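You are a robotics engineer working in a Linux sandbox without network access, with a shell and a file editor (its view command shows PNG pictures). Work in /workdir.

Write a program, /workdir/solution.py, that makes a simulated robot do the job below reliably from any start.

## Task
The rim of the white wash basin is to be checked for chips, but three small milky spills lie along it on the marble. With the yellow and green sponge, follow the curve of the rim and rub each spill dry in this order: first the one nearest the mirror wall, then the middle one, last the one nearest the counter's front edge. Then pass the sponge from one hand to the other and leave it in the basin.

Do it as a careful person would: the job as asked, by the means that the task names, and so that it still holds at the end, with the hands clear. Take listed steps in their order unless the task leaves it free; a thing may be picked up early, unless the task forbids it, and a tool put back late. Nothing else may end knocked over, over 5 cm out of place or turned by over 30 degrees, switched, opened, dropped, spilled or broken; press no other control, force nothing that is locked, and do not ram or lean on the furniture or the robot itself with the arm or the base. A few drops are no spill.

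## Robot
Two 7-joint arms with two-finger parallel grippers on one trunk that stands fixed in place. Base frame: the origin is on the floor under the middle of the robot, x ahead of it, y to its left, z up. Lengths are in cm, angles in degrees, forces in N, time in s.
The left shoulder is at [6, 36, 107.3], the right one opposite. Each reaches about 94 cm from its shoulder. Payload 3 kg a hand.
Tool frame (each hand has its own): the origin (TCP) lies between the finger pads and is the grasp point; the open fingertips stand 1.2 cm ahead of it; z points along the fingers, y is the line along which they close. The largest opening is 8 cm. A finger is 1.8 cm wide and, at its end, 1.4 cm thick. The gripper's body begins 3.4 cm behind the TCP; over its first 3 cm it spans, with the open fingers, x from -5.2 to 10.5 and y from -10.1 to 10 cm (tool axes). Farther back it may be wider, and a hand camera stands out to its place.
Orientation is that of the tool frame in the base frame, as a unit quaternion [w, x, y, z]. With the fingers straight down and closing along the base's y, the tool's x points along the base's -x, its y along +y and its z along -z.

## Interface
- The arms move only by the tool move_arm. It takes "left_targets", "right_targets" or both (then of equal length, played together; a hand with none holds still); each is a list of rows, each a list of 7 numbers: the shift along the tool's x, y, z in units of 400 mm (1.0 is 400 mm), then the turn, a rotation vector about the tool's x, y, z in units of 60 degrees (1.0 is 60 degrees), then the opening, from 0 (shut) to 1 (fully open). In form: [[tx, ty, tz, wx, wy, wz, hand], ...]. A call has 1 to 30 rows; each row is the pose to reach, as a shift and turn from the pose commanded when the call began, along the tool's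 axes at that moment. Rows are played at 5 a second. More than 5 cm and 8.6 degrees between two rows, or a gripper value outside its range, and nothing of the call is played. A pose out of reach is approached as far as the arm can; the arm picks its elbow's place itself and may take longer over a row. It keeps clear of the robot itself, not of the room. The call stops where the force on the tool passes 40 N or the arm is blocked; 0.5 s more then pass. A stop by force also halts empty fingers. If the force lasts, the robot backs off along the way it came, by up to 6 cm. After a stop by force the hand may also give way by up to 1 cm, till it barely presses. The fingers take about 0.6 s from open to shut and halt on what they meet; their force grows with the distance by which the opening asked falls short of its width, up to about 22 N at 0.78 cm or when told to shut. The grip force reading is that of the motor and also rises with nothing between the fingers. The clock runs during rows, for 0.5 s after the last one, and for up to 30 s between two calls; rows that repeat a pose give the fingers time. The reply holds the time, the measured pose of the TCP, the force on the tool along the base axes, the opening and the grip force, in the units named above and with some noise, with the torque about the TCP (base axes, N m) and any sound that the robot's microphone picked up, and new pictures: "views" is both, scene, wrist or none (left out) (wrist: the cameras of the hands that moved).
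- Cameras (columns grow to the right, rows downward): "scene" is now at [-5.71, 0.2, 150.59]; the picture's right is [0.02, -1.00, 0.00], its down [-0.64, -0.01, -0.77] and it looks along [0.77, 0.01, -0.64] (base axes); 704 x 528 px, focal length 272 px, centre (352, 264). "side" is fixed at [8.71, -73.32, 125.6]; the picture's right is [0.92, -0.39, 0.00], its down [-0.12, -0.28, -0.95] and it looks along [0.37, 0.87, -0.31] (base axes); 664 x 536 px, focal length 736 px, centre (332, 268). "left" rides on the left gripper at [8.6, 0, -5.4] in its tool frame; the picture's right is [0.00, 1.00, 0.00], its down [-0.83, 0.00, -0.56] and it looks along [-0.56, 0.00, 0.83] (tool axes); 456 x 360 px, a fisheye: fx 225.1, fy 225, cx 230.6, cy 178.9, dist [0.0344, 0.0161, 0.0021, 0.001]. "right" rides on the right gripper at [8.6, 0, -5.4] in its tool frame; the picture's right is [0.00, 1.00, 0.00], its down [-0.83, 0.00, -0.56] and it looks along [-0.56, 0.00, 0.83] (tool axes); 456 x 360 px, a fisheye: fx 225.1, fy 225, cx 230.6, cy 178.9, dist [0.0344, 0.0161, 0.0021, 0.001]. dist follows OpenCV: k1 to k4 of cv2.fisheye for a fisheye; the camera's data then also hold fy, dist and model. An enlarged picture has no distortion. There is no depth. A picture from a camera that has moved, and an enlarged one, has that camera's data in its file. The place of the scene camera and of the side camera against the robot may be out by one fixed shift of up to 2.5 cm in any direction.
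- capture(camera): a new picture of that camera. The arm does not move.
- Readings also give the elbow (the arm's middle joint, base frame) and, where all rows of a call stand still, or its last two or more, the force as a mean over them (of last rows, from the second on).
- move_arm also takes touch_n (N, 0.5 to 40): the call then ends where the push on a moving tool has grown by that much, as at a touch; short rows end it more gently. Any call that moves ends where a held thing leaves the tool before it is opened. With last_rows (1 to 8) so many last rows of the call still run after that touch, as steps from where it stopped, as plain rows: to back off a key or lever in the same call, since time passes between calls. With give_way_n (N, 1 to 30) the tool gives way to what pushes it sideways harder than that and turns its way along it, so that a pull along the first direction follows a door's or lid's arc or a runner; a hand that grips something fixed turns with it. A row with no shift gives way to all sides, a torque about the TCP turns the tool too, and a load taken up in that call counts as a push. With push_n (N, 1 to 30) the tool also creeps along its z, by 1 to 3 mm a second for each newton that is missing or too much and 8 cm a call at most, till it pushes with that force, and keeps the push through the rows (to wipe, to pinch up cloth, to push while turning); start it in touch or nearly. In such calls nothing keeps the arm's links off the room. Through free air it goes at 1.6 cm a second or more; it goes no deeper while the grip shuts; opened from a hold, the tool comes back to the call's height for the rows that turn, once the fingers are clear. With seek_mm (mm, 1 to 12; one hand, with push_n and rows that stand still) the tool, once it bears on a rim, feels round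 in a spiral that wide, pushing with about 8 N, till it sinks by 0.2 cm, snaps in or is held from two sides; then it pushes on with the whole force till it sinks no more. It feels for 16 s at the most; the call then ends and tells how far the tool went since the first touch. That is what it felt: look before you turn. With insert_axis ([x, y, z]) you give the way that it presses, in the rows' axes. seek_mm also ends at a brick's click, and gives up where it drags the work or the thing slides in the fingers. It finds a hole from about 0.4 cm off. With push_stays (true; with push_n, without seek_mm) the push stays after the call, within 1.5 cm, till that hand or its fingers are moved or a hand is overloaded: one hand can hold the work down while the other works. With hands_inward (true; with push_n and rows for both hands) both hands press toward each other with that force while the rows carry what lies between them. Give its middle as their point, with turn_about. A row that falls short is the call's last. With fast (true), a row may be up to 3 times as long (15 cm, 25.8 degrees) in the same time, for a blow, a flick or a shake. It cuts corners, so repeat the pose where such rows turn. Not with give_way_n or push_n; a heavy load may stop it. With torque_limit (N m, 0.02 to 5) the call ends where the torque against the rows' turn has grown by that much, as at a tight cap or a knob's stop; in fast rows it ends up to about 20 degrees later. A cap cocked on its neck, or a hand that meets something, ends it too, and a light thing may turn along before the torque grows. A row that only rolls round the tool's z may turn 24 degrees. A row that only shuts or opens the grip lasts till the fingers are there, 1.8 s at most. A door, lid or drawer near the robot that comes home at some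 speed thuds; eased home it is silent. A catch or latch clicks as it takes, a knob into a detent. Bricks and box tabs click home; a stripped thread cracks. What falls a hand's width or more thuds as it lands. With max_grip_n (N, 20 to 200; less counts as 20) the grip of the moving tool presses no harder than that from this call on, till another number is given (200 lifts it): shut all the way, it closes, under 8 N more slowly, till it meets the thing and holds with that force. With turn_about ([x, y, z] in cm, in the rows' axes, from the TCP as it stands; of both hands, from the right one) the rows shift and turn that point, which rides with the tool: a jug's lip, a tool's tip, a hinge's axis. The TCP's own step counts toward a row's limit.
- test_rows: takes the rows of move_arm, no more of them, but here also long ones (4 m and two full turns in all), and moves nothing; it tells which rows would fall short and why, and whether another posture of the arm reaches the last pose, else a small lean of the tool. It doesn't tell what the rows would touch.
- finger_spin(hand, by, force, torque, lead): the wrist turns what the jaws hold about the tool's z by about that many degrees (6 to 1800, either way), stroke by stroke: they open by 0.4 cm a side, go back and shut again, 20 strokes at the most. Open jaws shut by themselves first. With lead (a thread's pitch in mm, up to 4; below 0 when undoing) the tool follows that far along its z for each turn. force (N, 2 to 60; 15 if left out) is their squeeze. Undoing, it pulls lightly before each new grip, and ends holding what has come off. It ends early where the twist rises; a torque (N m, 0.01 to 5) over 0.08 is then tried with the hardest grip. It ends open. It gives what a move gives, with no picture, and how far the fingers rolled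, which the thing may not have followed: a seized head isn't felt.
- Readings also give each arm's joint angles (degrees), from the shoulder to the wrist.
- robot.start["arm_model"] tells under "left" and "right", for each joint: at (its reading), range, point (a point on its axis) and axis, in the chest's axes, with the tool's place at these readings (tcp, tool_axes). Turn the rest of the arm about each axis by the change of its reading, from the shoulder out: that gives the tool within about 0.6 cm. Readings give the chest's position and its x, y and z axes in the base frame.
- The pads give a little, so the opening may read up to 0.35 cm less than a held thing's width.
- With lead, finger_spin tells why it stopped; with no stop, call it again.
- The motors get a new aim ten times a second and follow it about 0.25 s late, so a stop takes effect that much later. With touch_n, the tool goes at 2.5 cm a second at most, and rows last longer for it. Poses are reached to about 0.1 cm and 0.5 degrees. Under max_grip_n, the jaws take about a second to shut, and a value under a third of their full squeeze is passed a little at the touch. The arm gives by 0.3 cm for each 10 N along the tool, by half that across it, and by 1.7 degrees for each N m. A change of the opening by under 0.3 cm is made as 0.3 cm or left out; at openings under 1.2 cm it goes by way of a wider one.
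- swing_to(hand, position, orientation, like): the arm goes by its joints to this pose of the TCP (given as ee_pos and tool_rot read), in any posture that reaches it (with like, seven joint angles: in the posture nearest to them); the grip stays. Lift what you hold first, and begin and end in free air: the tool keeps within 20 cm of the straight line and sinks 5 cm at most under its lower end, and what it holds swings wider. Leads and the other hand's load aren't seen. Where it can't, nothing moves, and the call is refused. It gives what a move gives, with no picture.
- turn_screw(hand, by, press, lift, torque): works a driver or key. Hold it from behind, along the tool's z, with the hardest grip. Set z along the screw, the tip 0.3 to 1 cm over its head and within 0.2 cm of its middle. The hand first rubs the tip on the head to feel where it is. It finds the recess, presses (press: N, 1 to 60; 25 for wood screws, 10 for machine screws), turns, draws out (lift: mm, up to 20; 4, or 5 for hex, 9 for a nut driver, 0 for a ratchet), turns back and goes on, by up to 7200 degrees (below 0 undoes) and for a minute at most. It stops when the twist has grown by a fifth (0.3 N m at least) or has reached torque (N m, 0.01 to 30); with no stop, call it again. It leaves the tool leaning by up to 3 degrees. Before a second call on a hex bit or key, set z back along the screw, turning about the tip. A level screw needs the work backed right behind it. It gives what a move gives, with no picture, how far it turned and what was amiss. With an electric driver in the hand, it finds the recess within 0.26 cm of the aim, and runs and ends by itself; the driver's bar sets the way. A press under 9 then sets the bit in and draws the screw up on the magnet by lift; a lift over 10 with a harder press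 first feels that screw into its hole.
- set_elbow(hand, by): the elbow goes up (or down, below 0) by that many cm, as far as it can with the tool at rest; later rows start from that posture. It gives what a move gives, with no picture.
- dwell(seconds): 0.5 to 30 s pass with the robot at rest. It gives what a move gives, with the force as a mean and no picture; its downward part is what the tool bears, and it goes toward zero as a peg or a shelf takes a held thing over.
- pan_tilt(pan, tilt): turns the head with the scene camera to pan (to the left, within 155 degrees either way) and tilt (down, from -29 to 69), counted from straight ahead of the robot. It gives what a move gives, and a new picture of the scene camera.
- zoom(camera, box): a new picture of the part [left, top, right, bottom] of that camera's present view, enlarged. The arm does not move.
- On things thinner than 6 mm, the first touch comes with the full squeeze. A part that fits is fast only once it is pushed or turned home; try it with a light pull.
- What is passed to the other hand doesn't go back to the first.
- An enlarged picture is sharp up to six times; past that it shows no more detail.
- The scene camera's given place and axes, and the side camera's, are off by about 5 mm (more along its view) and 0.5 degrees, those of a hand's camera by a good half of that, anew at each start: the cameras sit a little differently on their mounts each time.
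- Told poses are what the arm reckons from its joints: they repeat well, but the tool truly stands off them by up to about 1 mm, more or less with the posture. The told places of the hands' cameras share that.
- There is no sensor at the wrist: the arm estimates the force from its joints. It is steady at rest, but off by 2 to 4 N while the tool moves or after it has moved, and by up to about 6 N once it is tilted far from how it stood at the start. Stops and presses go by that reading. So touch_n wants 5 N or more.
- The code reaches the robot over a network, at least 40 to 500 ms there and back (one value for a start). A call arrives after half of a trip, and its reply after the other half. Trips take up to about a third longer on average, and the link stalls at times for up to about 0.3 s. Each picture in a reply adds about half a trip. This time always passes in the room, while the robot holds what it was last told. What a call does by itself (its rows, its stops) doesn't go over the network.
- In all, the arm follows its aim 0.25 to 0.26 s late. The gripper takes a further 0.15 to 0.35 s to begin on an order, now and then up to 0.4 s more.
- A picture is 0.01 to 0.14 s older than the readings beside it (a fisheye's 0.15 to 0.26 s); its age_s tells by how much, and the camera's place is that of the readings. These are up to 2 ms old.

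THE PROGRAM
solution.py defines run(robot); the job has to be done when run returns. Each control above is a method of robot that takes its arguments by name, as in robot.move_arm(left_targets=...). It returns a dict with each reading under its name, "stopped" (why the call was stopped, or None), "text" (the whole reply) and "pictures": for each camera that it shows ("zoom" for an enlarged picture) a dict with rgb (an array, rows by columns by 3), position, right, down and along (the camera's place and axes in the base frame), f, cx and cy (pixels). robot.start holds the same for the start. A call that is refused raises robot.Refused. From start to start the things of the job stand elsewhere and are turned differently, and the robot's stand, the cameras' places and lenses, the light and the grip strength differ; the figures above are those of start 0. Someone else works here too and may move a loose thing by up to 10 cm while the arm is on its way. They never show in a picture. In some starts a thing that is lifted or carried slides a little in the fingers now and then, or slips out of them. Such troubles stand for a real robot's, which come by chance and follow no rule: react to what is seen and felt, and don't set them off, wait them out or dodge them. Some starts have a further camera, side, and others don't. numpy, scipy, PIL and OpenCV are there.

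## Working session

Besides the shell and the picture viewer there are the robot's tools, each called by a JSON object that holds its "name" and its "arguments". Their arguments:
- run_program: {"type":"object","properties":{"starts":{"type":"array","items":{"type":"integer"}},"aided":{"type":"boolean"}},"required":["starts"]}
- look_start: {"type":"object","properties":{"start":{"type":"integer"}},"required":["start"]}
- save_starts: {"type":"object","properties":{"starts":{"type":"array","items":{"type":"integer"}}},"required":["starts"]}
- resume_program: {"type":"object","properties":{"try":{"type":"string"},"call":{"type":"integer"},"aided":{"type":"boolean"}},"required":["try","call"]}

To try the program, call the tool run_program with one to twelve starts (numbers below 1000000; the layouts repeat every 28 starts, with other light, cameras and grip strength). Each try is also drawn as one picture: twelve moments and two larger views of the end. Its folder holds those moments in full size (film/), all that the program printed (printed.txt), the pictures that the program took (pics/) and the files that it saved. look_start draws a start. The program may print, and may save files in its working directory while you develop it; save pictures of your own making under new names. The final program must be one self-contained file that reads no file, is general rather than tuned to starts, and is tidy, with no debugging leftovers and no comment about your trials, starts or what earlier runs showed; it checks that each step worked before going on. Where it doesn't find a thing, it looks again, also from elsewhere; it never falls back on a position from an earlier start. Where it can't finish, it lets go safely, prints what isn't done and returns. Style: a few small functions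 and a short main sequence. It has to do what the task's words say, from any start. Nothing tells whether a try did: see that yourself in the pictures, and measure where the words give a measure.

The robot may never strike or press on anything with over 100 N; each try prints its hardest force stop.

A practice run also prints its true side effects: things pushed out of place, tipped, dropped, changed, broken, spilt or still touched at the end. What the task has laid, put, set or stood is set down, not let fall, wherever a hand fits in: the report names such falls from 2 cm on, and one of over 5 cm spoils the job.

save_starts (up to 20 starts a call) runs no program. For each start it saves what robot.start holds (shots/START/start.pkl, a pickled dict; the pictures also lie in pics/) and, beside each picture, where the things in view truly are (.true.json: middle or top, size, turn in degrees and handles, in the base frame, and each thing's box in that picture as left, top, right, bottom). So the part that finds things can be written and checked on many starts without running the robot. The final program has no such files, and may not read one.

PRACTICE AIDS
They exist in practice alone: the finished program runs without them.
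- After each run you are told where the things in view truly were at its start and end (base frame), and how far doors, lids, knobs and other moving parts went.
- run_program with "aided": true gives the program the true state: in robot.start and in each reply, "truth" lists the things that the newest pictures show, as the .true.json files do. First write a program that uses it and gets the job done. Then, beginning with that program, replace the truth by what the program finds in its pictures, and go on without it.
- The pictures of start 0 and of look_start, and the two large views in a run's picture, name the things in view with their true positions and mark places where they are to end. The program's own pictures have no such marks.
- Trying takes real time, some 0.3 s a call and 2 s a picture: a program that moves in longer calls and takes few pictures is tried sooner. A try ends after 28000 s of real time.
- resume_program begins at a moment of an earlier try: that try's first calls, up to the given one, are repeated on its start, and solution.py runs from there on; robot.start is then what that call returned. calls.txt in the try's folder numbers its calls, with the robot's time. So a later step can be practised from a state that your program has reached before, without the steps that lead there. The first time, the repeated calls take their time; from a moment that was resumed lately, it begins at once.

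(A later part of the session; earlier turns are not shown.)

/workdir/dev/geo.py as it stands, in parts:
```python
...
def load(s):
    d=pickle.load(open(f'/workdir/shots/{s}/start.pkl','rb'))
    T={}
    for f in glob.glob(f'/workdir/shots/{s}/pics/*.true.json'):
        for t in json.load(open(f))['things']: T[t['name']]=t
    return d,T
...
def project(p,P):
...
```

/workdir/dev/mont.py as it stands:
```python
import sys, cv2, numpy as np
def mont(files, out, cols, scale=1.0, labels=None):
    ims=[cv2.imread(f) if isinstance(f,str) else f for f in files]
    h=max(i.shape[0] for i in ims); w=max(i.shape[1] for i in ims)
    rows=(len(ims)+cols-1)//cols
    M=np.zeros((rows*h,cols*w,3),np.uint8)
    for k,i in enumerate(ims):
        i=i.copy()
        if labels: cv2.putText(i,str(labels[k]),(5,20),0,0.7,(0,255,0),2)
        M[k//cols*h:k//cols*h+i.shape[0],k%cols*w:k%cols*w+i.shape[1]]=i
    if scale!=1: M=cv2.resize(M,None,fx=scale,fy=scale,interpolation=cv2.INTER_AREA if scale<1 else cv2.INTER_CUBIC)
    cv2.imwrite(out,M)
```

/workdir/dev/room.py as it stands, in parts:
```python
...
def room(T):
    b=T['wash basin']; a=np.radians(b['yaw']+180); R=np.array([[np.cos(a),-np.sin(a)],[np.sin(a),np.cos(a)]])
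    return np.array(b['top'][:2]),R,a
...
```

View /workdir/dev/m1.png

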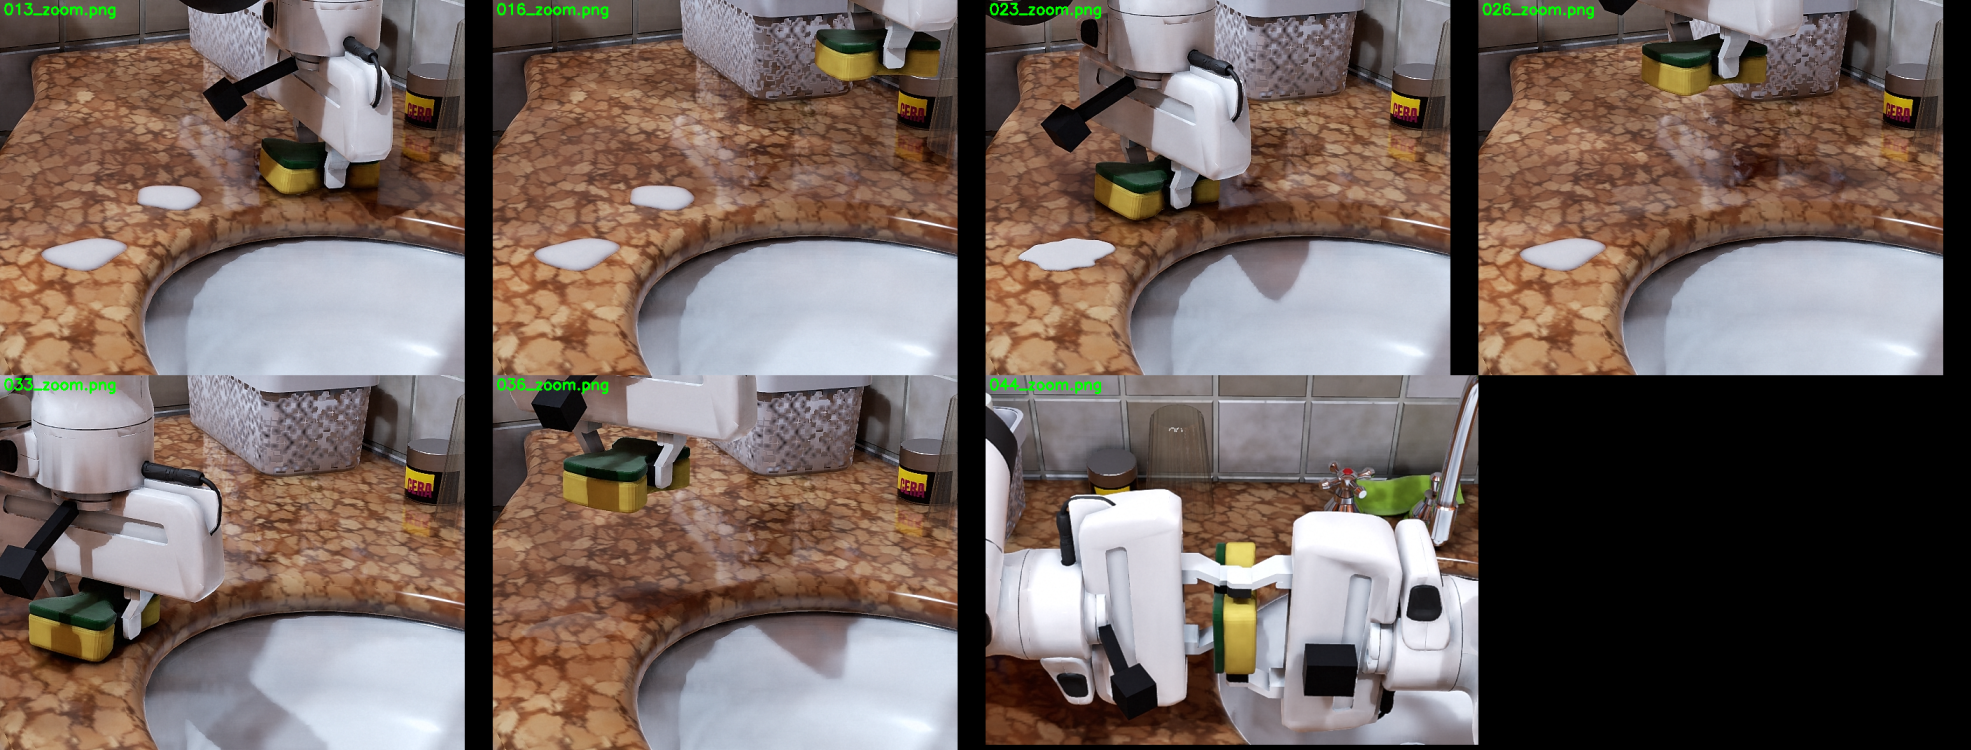

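View /workdir/dev/m2.png

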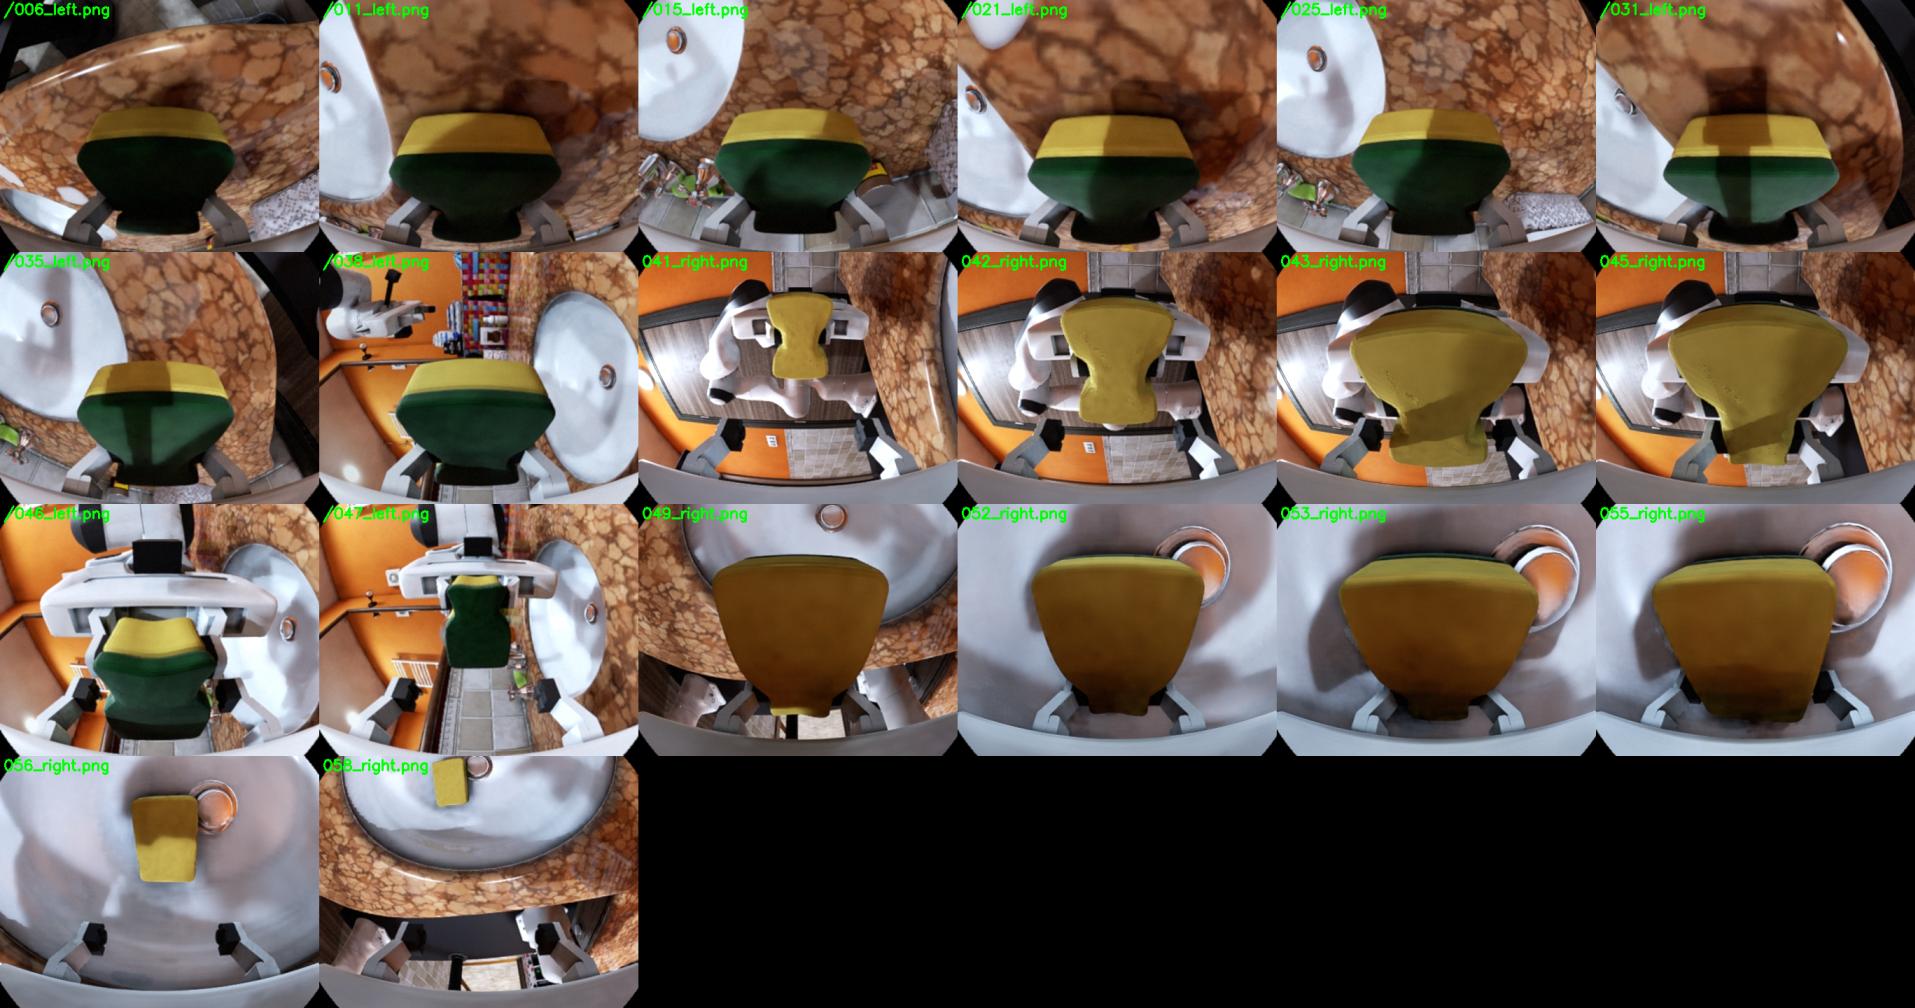

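View /workdir/runs/008_start0/film.png

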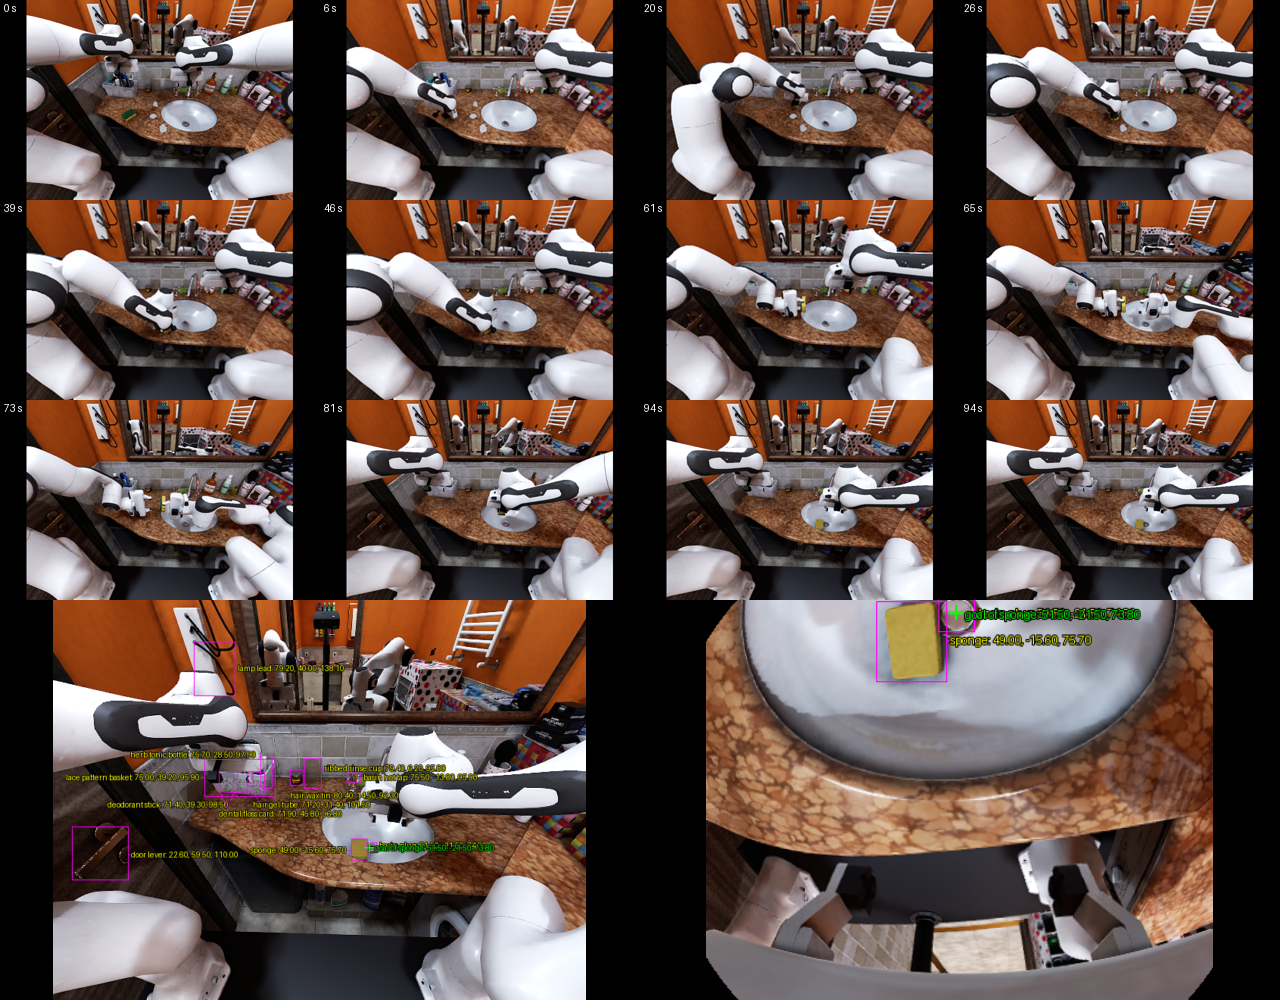

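```bash
cd /workdir; cat > dev/t.py <<'E'
import sys,time; sys.path.insert(0,'dev')
from mont import *; from geo import *; from room import room
# colour statistics by camera
for cam in ('scene','left','right'):
    S={'marble':[],'spill':[],'green':[],'basin':[]}
    for s in range(40):
        d,T=load(s); o,R,a=room(T); p=d['pictures'][cam]
        def col(xy,z):
            P=np.c_[o+np.array(xy,float)@R.T,np.full(len(xy),z)]
            uv=project(p,P).round().astype(int); h,w=p['rgb'].shape[:2]
            ok=(uv[:,0]>10)&(uv[:,0]<w-10)&(uv[:,1]>5)&(uv[:,1]<(h if cam=='scene' else 230))
            return p['rgb'][uv[ok,1],uv[ok,0]].astype(float)
        g=np.random.default_rng(0)
        sp=(np.array(T['sponge']['centre'][:2])-o)@R
        for k,c in (('marble',col(g.uniform([-12,32],[14,35],(200,2)),89.5)),('spill',col(g.uniform(-.7,.7,(30,2))+[9.3,26.8],89.5)),('green',col(g.uniform(-1.2,1.2,(30,2))+sp,92.7)),('basin',col(g.uniform([-8,5],[8,16],(200,2)),88))):
            if len(c)>10: S[k].append(np.median(c,0))
    for k,v in S.items():
        if not v: continue
        v=np.array(v); print(cam,k,len(v),'max',np.percentile(v.max(1),[0,10,50,90,100]).round(),'B/R',np.percentile(v[:,2]/(v[:,0]+1),[0,10,50,90,100]).round(2).tolist(),'G/R',np.percentile(v[:,1]/(v[:,0]+1),[0,10,50,90,100]).round(2).tolist())
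ims=[cv2.imread(f'shots/{s}/pics/000_left.png') for s in range(30)]
mont(ims,'dev/m1.png',6,0.7,list(range(30)))
ims=[cv2.imread(f'shots/{s}/pics/000_right.png') for s in range(30)]
mont(ims,'dev/m2.png',6,0.7,list(range(30)))
E
python3 dev/t.py
```

```text
scene marble 40 max [ 92.  95. 112. 136. 148.] B/R [0.35, 0.37, 0.41, 0.46, 0.51] G/R [0.58, 0.59, 0.63, 0.66, 0.7]
scene spill 40 max [ 56.  80. 177. 204. 215.] B/R [0.34, 0.41, 0.98, 1.1, 1.13] G/R [0.53, 0.62, 0.97, 1.02, 1.04]
scene green 40 max [ 34.  55.  69.  93. 102.] B/R [0.5, 1.04, 1.3, 1.48, 1.59] G/R [0.83, 1.82, 2.05, 2.33, 2.43]
scene basin 40 max [152. 189. 208. 232. 253.] B/R [0.93, 1.02, 1.07, 1.12, 1.17] G/R [0.95, 0.99, 1.01, 1.06, 1.07]
left marble 40 max [ 98. 112. 126. 144. 176.] B/R [0.27, 0.36, 0.4, 0.44, 0.49] G/R [0.49, 0.58, 0.62, 0.65, 0.69]
left spill 39 max [154. 185. 205. 224. 245.] B/R [0.81, 0.97, 1.01, 1.07, 1.2] G/R [0.86, 0.96, 0.99, 1.02, 1.1]
left green 38 max [ 48.  54.  69.  92. 106.] B/R [0.98, 1.27, 1.46, 1.63, 1.81] G/R [2.11, 2.48, 2.73, 3.09, 3.3]
left basin 40 max [178. 199. 224. 251. 255.] B/R [0.84, 1.01, 1.05, 1.11, 1.16] G/R [0.86, 0.98, 1.01, 1.05, 1.13]
right marble 38 max [112. 116. 130. 148. 165.] B/R [0.31, 0.33, 0.39, 0.43, 0.57] G/R [0.53, 0.57, 0.61, 0.65, 0.74]
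right spill 37 max [183. 189. 206. 226. 234.] B/R [0.9, 0.95, 1.01, 1.07, 1.12] G/R [0.91, 0.95, 0.99, 1.03, 1.04]
right green 16 max [ 60.  64.  90. 105. 121.] B/R [1.06, 1.09, 1.23, 1.36, 1.47] G/R [1.61, 1.62, 1.81, 2.0, 2.07]
right basin 40 max [178. 194. 218. 248. 255.] B/R [0.93, 0.99, 1.06, 1.12, 1.38] G/R [0.92, 0.98, 1.02, 1.05, 1.19]
```

View /workdir/dev/m1.png

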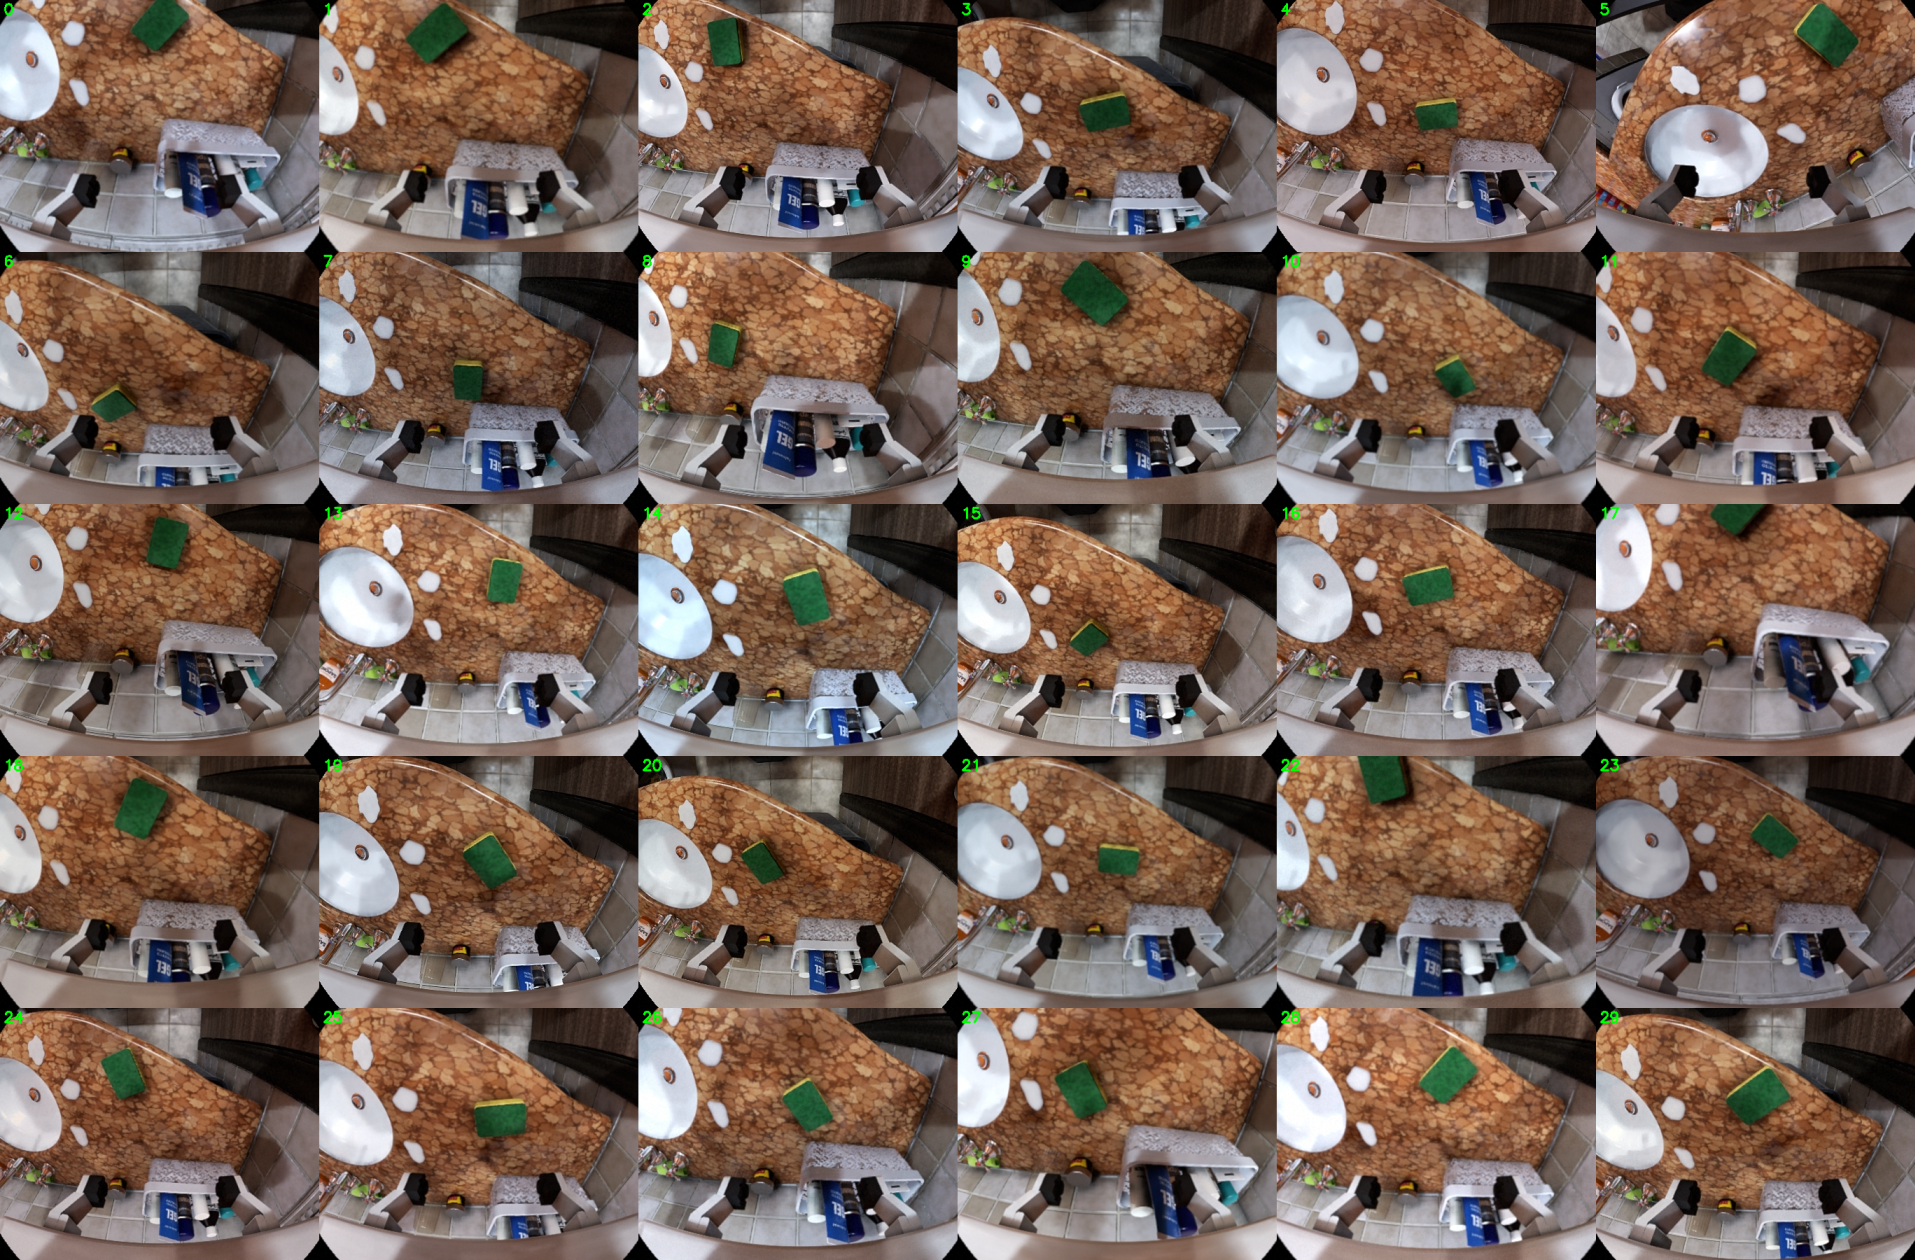

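View /workdir/dev/m2.png

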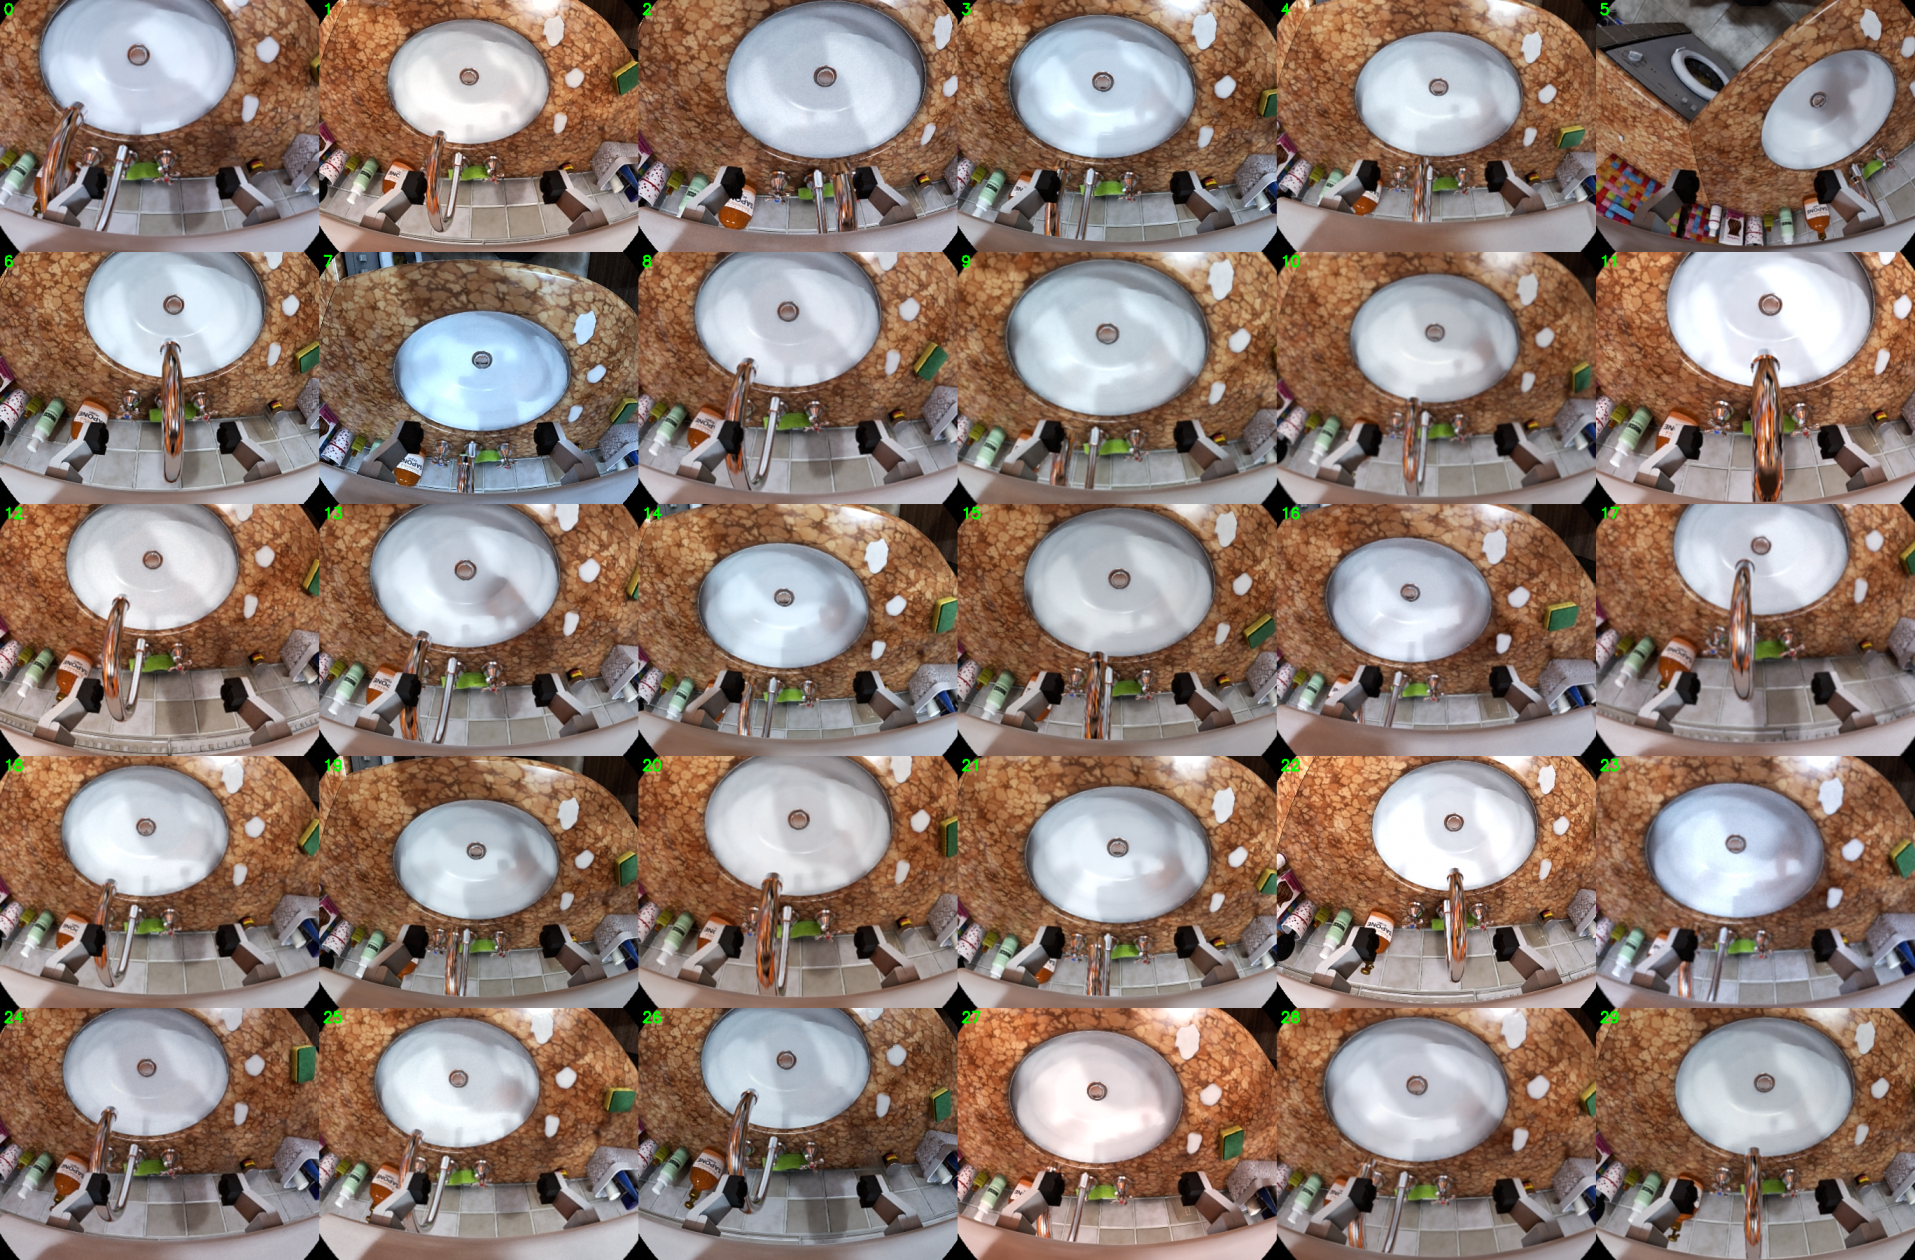

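```bash
cd /workdir; ls; ls dev runs; cat dev/lib.py; cat dev/e5.py; cat dev/geo.py dev/room.py dev/mont.py
```

```text
dev
pics
runs
shots
solution.py
start0
dev:
e1.py
e2.py
e3.py
e4.py
e5.py
geo.py
lib.py
m1.png
m2.png
mont.py
room.py
summ.py
t.py

runs:
003_start5
004_start0
005_start0
006_start0
007_start0
008_start0
import numpy as np, cv2
from scipy.spatial.transform import Rotation as Rot
np.set_printoptions(precision=2, suppress=True, linewidth=200)
def down(yaw):
    return Rot.from_euler('z', yaw, degrees=True).as_matrix() @ np.diag([-1., 1., -1.])
def rot(axis, deg):
    a=np.array(axis,float); return Rot.from_rotvec(a/np.linalg.norm(a)*np.radians(deg)).as_matrix()
class Rig:
    def __init__(s, robot):
        s.robot=robot; s.now=robot.start; s.grip={h:min(1,s.now[h+'_opening']/8) for h in ('left','right')}
    def pose(s,h):
        w,x,y,z=s.now[h+'_tool_rot']
        return np.array(s.now[h+'_ee_pos'],float), Rot.from_quat([x,y,z,w]).as_matrix()
    def row(s,h,p,R):
        p0,R0=s.pose(h)
        return [*map(float,R0.T@(p-p0)/40), *map(float,np.degrees(Rot.from_matrix(R0.T@R).as_rotvec())/60), float(s.grip[h])]
    def line(s,h,pts,step=3.,turn=6.):
        p0,R0=s.pose(h); out=[]
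        for p,R in pts:
            p=np.array(p,float); R=R0 if R is None else R
            rv=Rot.from_matrix(R0.T@R).as_rotvec()
            n=max(1,int(np.ceil(max(np.linalg.norm(p-p0)/step,np.degrees(np.linalg.norm(rv))/turn))))
            for k in range(1,n+1): out.append((p0+(p-p0)*k/n,R0@Rot.from_rotvec(rv*k/n).as_matrix()))
            p0,R0=p,R
        return out
    def log(s,h,tag=''):
        n=s.now
        print(tag,'t',n['time_s'],h,'p',n[h+'_ee_pos'],'q',n[h+'_tool_rot'],'F',n[h+'_contact_force'],'o',n[h+'_opening'],'g',n[h+'_finger_force'],'J',n[h+'_joint angles'],'STOP' if n['stopped'] else '',n['stopped'] or '', extra(n['text']))
    def play(s,h,poses,tag='',**kw):
        while poses:
            part,poses=poses[:30],poses[30:]
            s.now=s.robot.move_arm(**{h+'_targets':[s.row(h,*q) for q in part]},**kw)
            s.log(h,tag)
            if s.now['stopped']: break
        return s.now
    def go(s,h,p,R=None,step=3.,turn=6.,tag='',**kw):
        return s.play(h,s.line(h,[(p,R)],step,turn),tag,**kw)
    def jaw(s,h,cm,n=3,**kw):
        s.grip[h]=cm/8
        s.now=s.robot.move_arm(**{h+'_targets':[[0,0,0,0,0,0,cm/8]]*n},**kw); s.log(h,'jaw'); return s.now
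def extra(t):
    return ' | '.join(l for l in t.split('\n') if not l.startswith(('time_s','left_','right_','chest','head pan')))
def frame(x,z):
    x=np.array(x,float); z=np.array(z,float); return np.column_stack([x,np.cross(z,x),z])
def tr(g):
    print('   TRUE',[t for t in g.now.get('truth',[]) if t['name']=='sponge'])
def run(robot):
    g=Rig(robot)
    sp=[t for t in robot.start['truth'] if t['name']=='sponge'][0]
    c=np.array(sp['corners'])[:,:2]; e=[c[1]-c[0],c[2]-c[1]]; e=max(e,key=np.linalg.norm)
    yaw=(np.degrees(np.arctan2(e[1],e[0]))+90)%180-90
    x,y,_=sp['centre']; print(yaw)
    g.go('right',[40,-30,118])
    g.go('left',[x,y,104],down(yaw))
    g.go('left',[x,y,91.7],step=1.5)
    g.jaw('left',3.6,views='wrist')
    g.go('left',[x,y,96],step=1.5,views='wrist'); tr(g)
    for (sx,sy),yaw in (((60.5,5.3),-10),((46.3,6.3),10),((36,-1.7),35)):
        R=down(yaw); t=-R[:,0]; n=R[:,1]; c=np.array([sx,sy,0])
        g.go('left',c+[0,0,96],R)
        g.go('left',c+[0,0,92.5],R)
        g.go('left',c+[0,0,90.5],R,step=.5,touch_n=5)
        z=g.pose('left')[0][2]; c[2]=z
        pts=[(c+t*a+n*b,R) for a,b in ((2.5,0),(-2.5,0),(2.5,1.2),(-2.5,1.2),(2.5,-1.2),(-2.5,-1.2),(0,0))]
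        g.play('left',g.line('left',pts,step=1.3),'rub',push_n=6,views='wrist'); tr(g)
        robot.zoom(camera='side',box=[250,220,560,420])
        g.go('left',c+[0,0,10],R)
        g.go('left',c+[0,0,10]+t*5.5,R,views='wrist')
        robot.zoom(camera='side',box=[250,220,560,420])
    H=np.array([42,0,106.])
    RL=frame([-1,0,0],[0,-1,0]); RR=frame([1,0,0],[0,1,0])
    g.go('left',H+[0,3,4],down(0))
    g.go('left',H,RL,views='both'); tr(g)
    g.play('right',g.line('right',[([40,-22,118],down(90)),([40,-22,118],down(180))]))
    g.go('right',H+[-2.8,-12,0],RR,views='both')
    g.go('right',H+[-2.8,-5,0],RR,views='wrist')
    g.go('right',H+[-2.8,-1.2,0],RR,step=1,views='both')
    robot.zoom(camera='scene',box=[300,200,420,320])
    g.jaw('right',3.6,views='wrist'); tr(g)
    g.jaw('left',8,views='wrist'); tr(g)
    g.go('left',H+[0,8,0],step=1.5,views='both'); tr(g)
    g.go('left',[45,28,115],down(0))
    g.go('right',[40,-13,102],down(170),views='both'); tr(g)
    g.go('right',[43.5,-15,93.5])
    g.go('right',[46,-15,87])
    g.go('right',[46,-15,79],views='wrist'); tr(g)
    g.go('right',[46,-15,75.2],step=.5,touch_n=5,views='wrist'); tr(g)
    g.jaw('right',8,views='wrist'); tr(g)
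    g.go('right',[46,-15,87],step=1.5,views='wrist'); tr(g)
    g.go('right',[43.5,-15,93.5])
    g.go('right',[38,-20,105],views='both'); tr(g)
import pickle, json, glob, cv2, numpy as np
def load(s):
    d=pickle.load(open(f'/workdir/shots/{s}/start.pkl','rb'))
    T={}
    for f in glob.glob(f'/workdir/shots/{s}/pics/*.true.json'):
        for t in json.load(open(f))['things']: T[t['name']]=t
    return d,T
def loadpic(png):
    p=json.load(open(png[:-4]+'.json'))
    p={k:(np.array(v) if isinstance(v,list) else v) for k,v in p.items()}
    p['rgb']=cv2.imread(png)[:,:,::-1].copy()
    return p
def project(p,P):
    d=np.asarray(P,float)-p['position']
    x,y,z=d@p['right'],d@p['down'],d@p['along']
    if p.get('model')=='fisheye':
        r=np.hypot(x,y)+1e-9; t=np.arctan2(r,z); k=p['dist']; t2=t*t
        s=t*(1+t2*(k[0]+t2*(k[1]+t2*(k[2]+t2*k[3]))))/r
        return np.stack([p['cx']+p['f']*x*s,p['cy']+p['fy']*y*s],-1)
    z=np.maximum(z,1e-6)
    return np.stack([p['cx']+p['f']*x/z,p['cy']+p['f']*y/z],-1)
def ray(p,uv):
    uv=np.asarray(uv,float)
    x=(uv[...,0]-p['cx'])/p['f']; y=(uv[...,1]-p['cy'])/p.get('fy',p['f'])
    if p.get('model')=='fisheye':
        rd=np.hypot(x,y)+1e-9; t=rd.copy(); k=p['dist']
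        for _ in range(10):
            t2=t*t; t=rd/(1+t2*(k[0]+t2*(k[1]+t2*(k[2]+t2*k[3]))))
        x,y,z=x/rd*np.sin(t),y/rd*np.sin(t),np.cos(t)
    else: z=np.ones_like(x)
    d=x[...,None]*p['right']+y[...,None]*p['down']+z[...,None]*p['along']
    return d/np.linalg.norm(d,axis=-1,keepdims=True)
def tri(obs):
    A=np.zeros((3,3));b=np.zeros(3)
    for p,uv in obs:
        d=ray(p,uv); M=np.eye(3)-np.outer(d,d); A+=M;b+=M@p['position']
    X=np.linalg.solve(A,b)
    return X,[float(np.linalg.norm(project(p,X)-uv)) for p,uv in obs]
def ortho(p,z,x0,x1,y0,y1,res=0.1,grid=True):
    X,Y=np.meshgrid(np.arange(x1,x0,-res),np.arange(y1,y0,-res),indexing='ij')
    uv=project(p,np.stack([X,Y,np.full_like(X,z)],-1)).astype(np.float32)
    im=cv2.remap(p['rgb'][:,:,::-1].copy(),uv[...,0],uv[...,1],cv2.INTER_LINEAR)
    if grid:
        for x in range(int(np.ceil(x0/10))*10,int(x1)+1,10):
            r=int((x1-x)/res); cv2.line(im,(0,r),(im.shape[1],r),(255,255,0),1); cv2.putText(im,str(x),(2,r-2),0,.4,(0,255,255),1)
        for y in range(int(np.ceil(y0/10))*10,int(y1)+1,10):
            c=int((y1-y)/res); cv2.line(im,(c,0),(c,im.shape[0]),(255,255,0),1); cv2.putText(im,str(y),(c+2,12),0,.4,(0,255,255),1)
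    return im
import sys; sys.path.insert(0,'/workdir/dev')
from geo import *
np.set_printoptions(precision=1,suppress=True)
def room(T):
    b=T['wash basin']; a=np.radians(b['yaw']+180); R=np.array([[np.cos(a),-np.sin(a)],[np.sin(a),np.cos(a)]])
    return np.array(b['top'][:2]),R,a
if __name__=='__main__':
  for s in range(28):
    d,T=load(s); o,R,a=room(T)
    c=np.array(T['sponge']['corners'])[:,:2]; e=max([c[1]-c[0],c[2]-c[1]],key=np.linalg.norm)@R
    yaw=(np.degrees(np.arctan2(e[1],e[0]))+90)%180-90
    f=lambda n:(np.array(T[n]['centre'][:2])-o)@R if n in T else None
    print(s,'robot',(-o)@R,'sponge',f('sponge'),round(yaw),'basket',f('lace pattern basket'),'cup',f('ribbed rinse cup'),'tin',f('hair wax tin'))
import sys, cv2, numpy as np
def mont(files, out, cols, scale=1.0, labels=None):
    ims=[cv2.imread(f) if isinstance(f,str) else f for f in files]
    h=max(i.shape[0] for i in ims); w=max(i.shape[1] for i in ims)
    rows=(len(ims)+cols-1)//cols
    M=np.zeros((rows*h,cols*w,3),np.uint8)
    for k,i in enumerate(ims):
        i=i.copy()
        if labels: cv2.putText(i,str(labels[k]),(5,20),0,0.7,(0,255,0),2)
        M[k//cols*h:k//cols*h+i.shape[0],k%cols*w:k%cols*w+i.shape[1]]=i
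    if scale!=1: M=cv2.resize(M,None,fx=scale,fy=scale,interpolation=cv2.INTER_AREA if scale<1 else cv2.INTER_CUBIC)
    cv2.imwrite(out,M)
```

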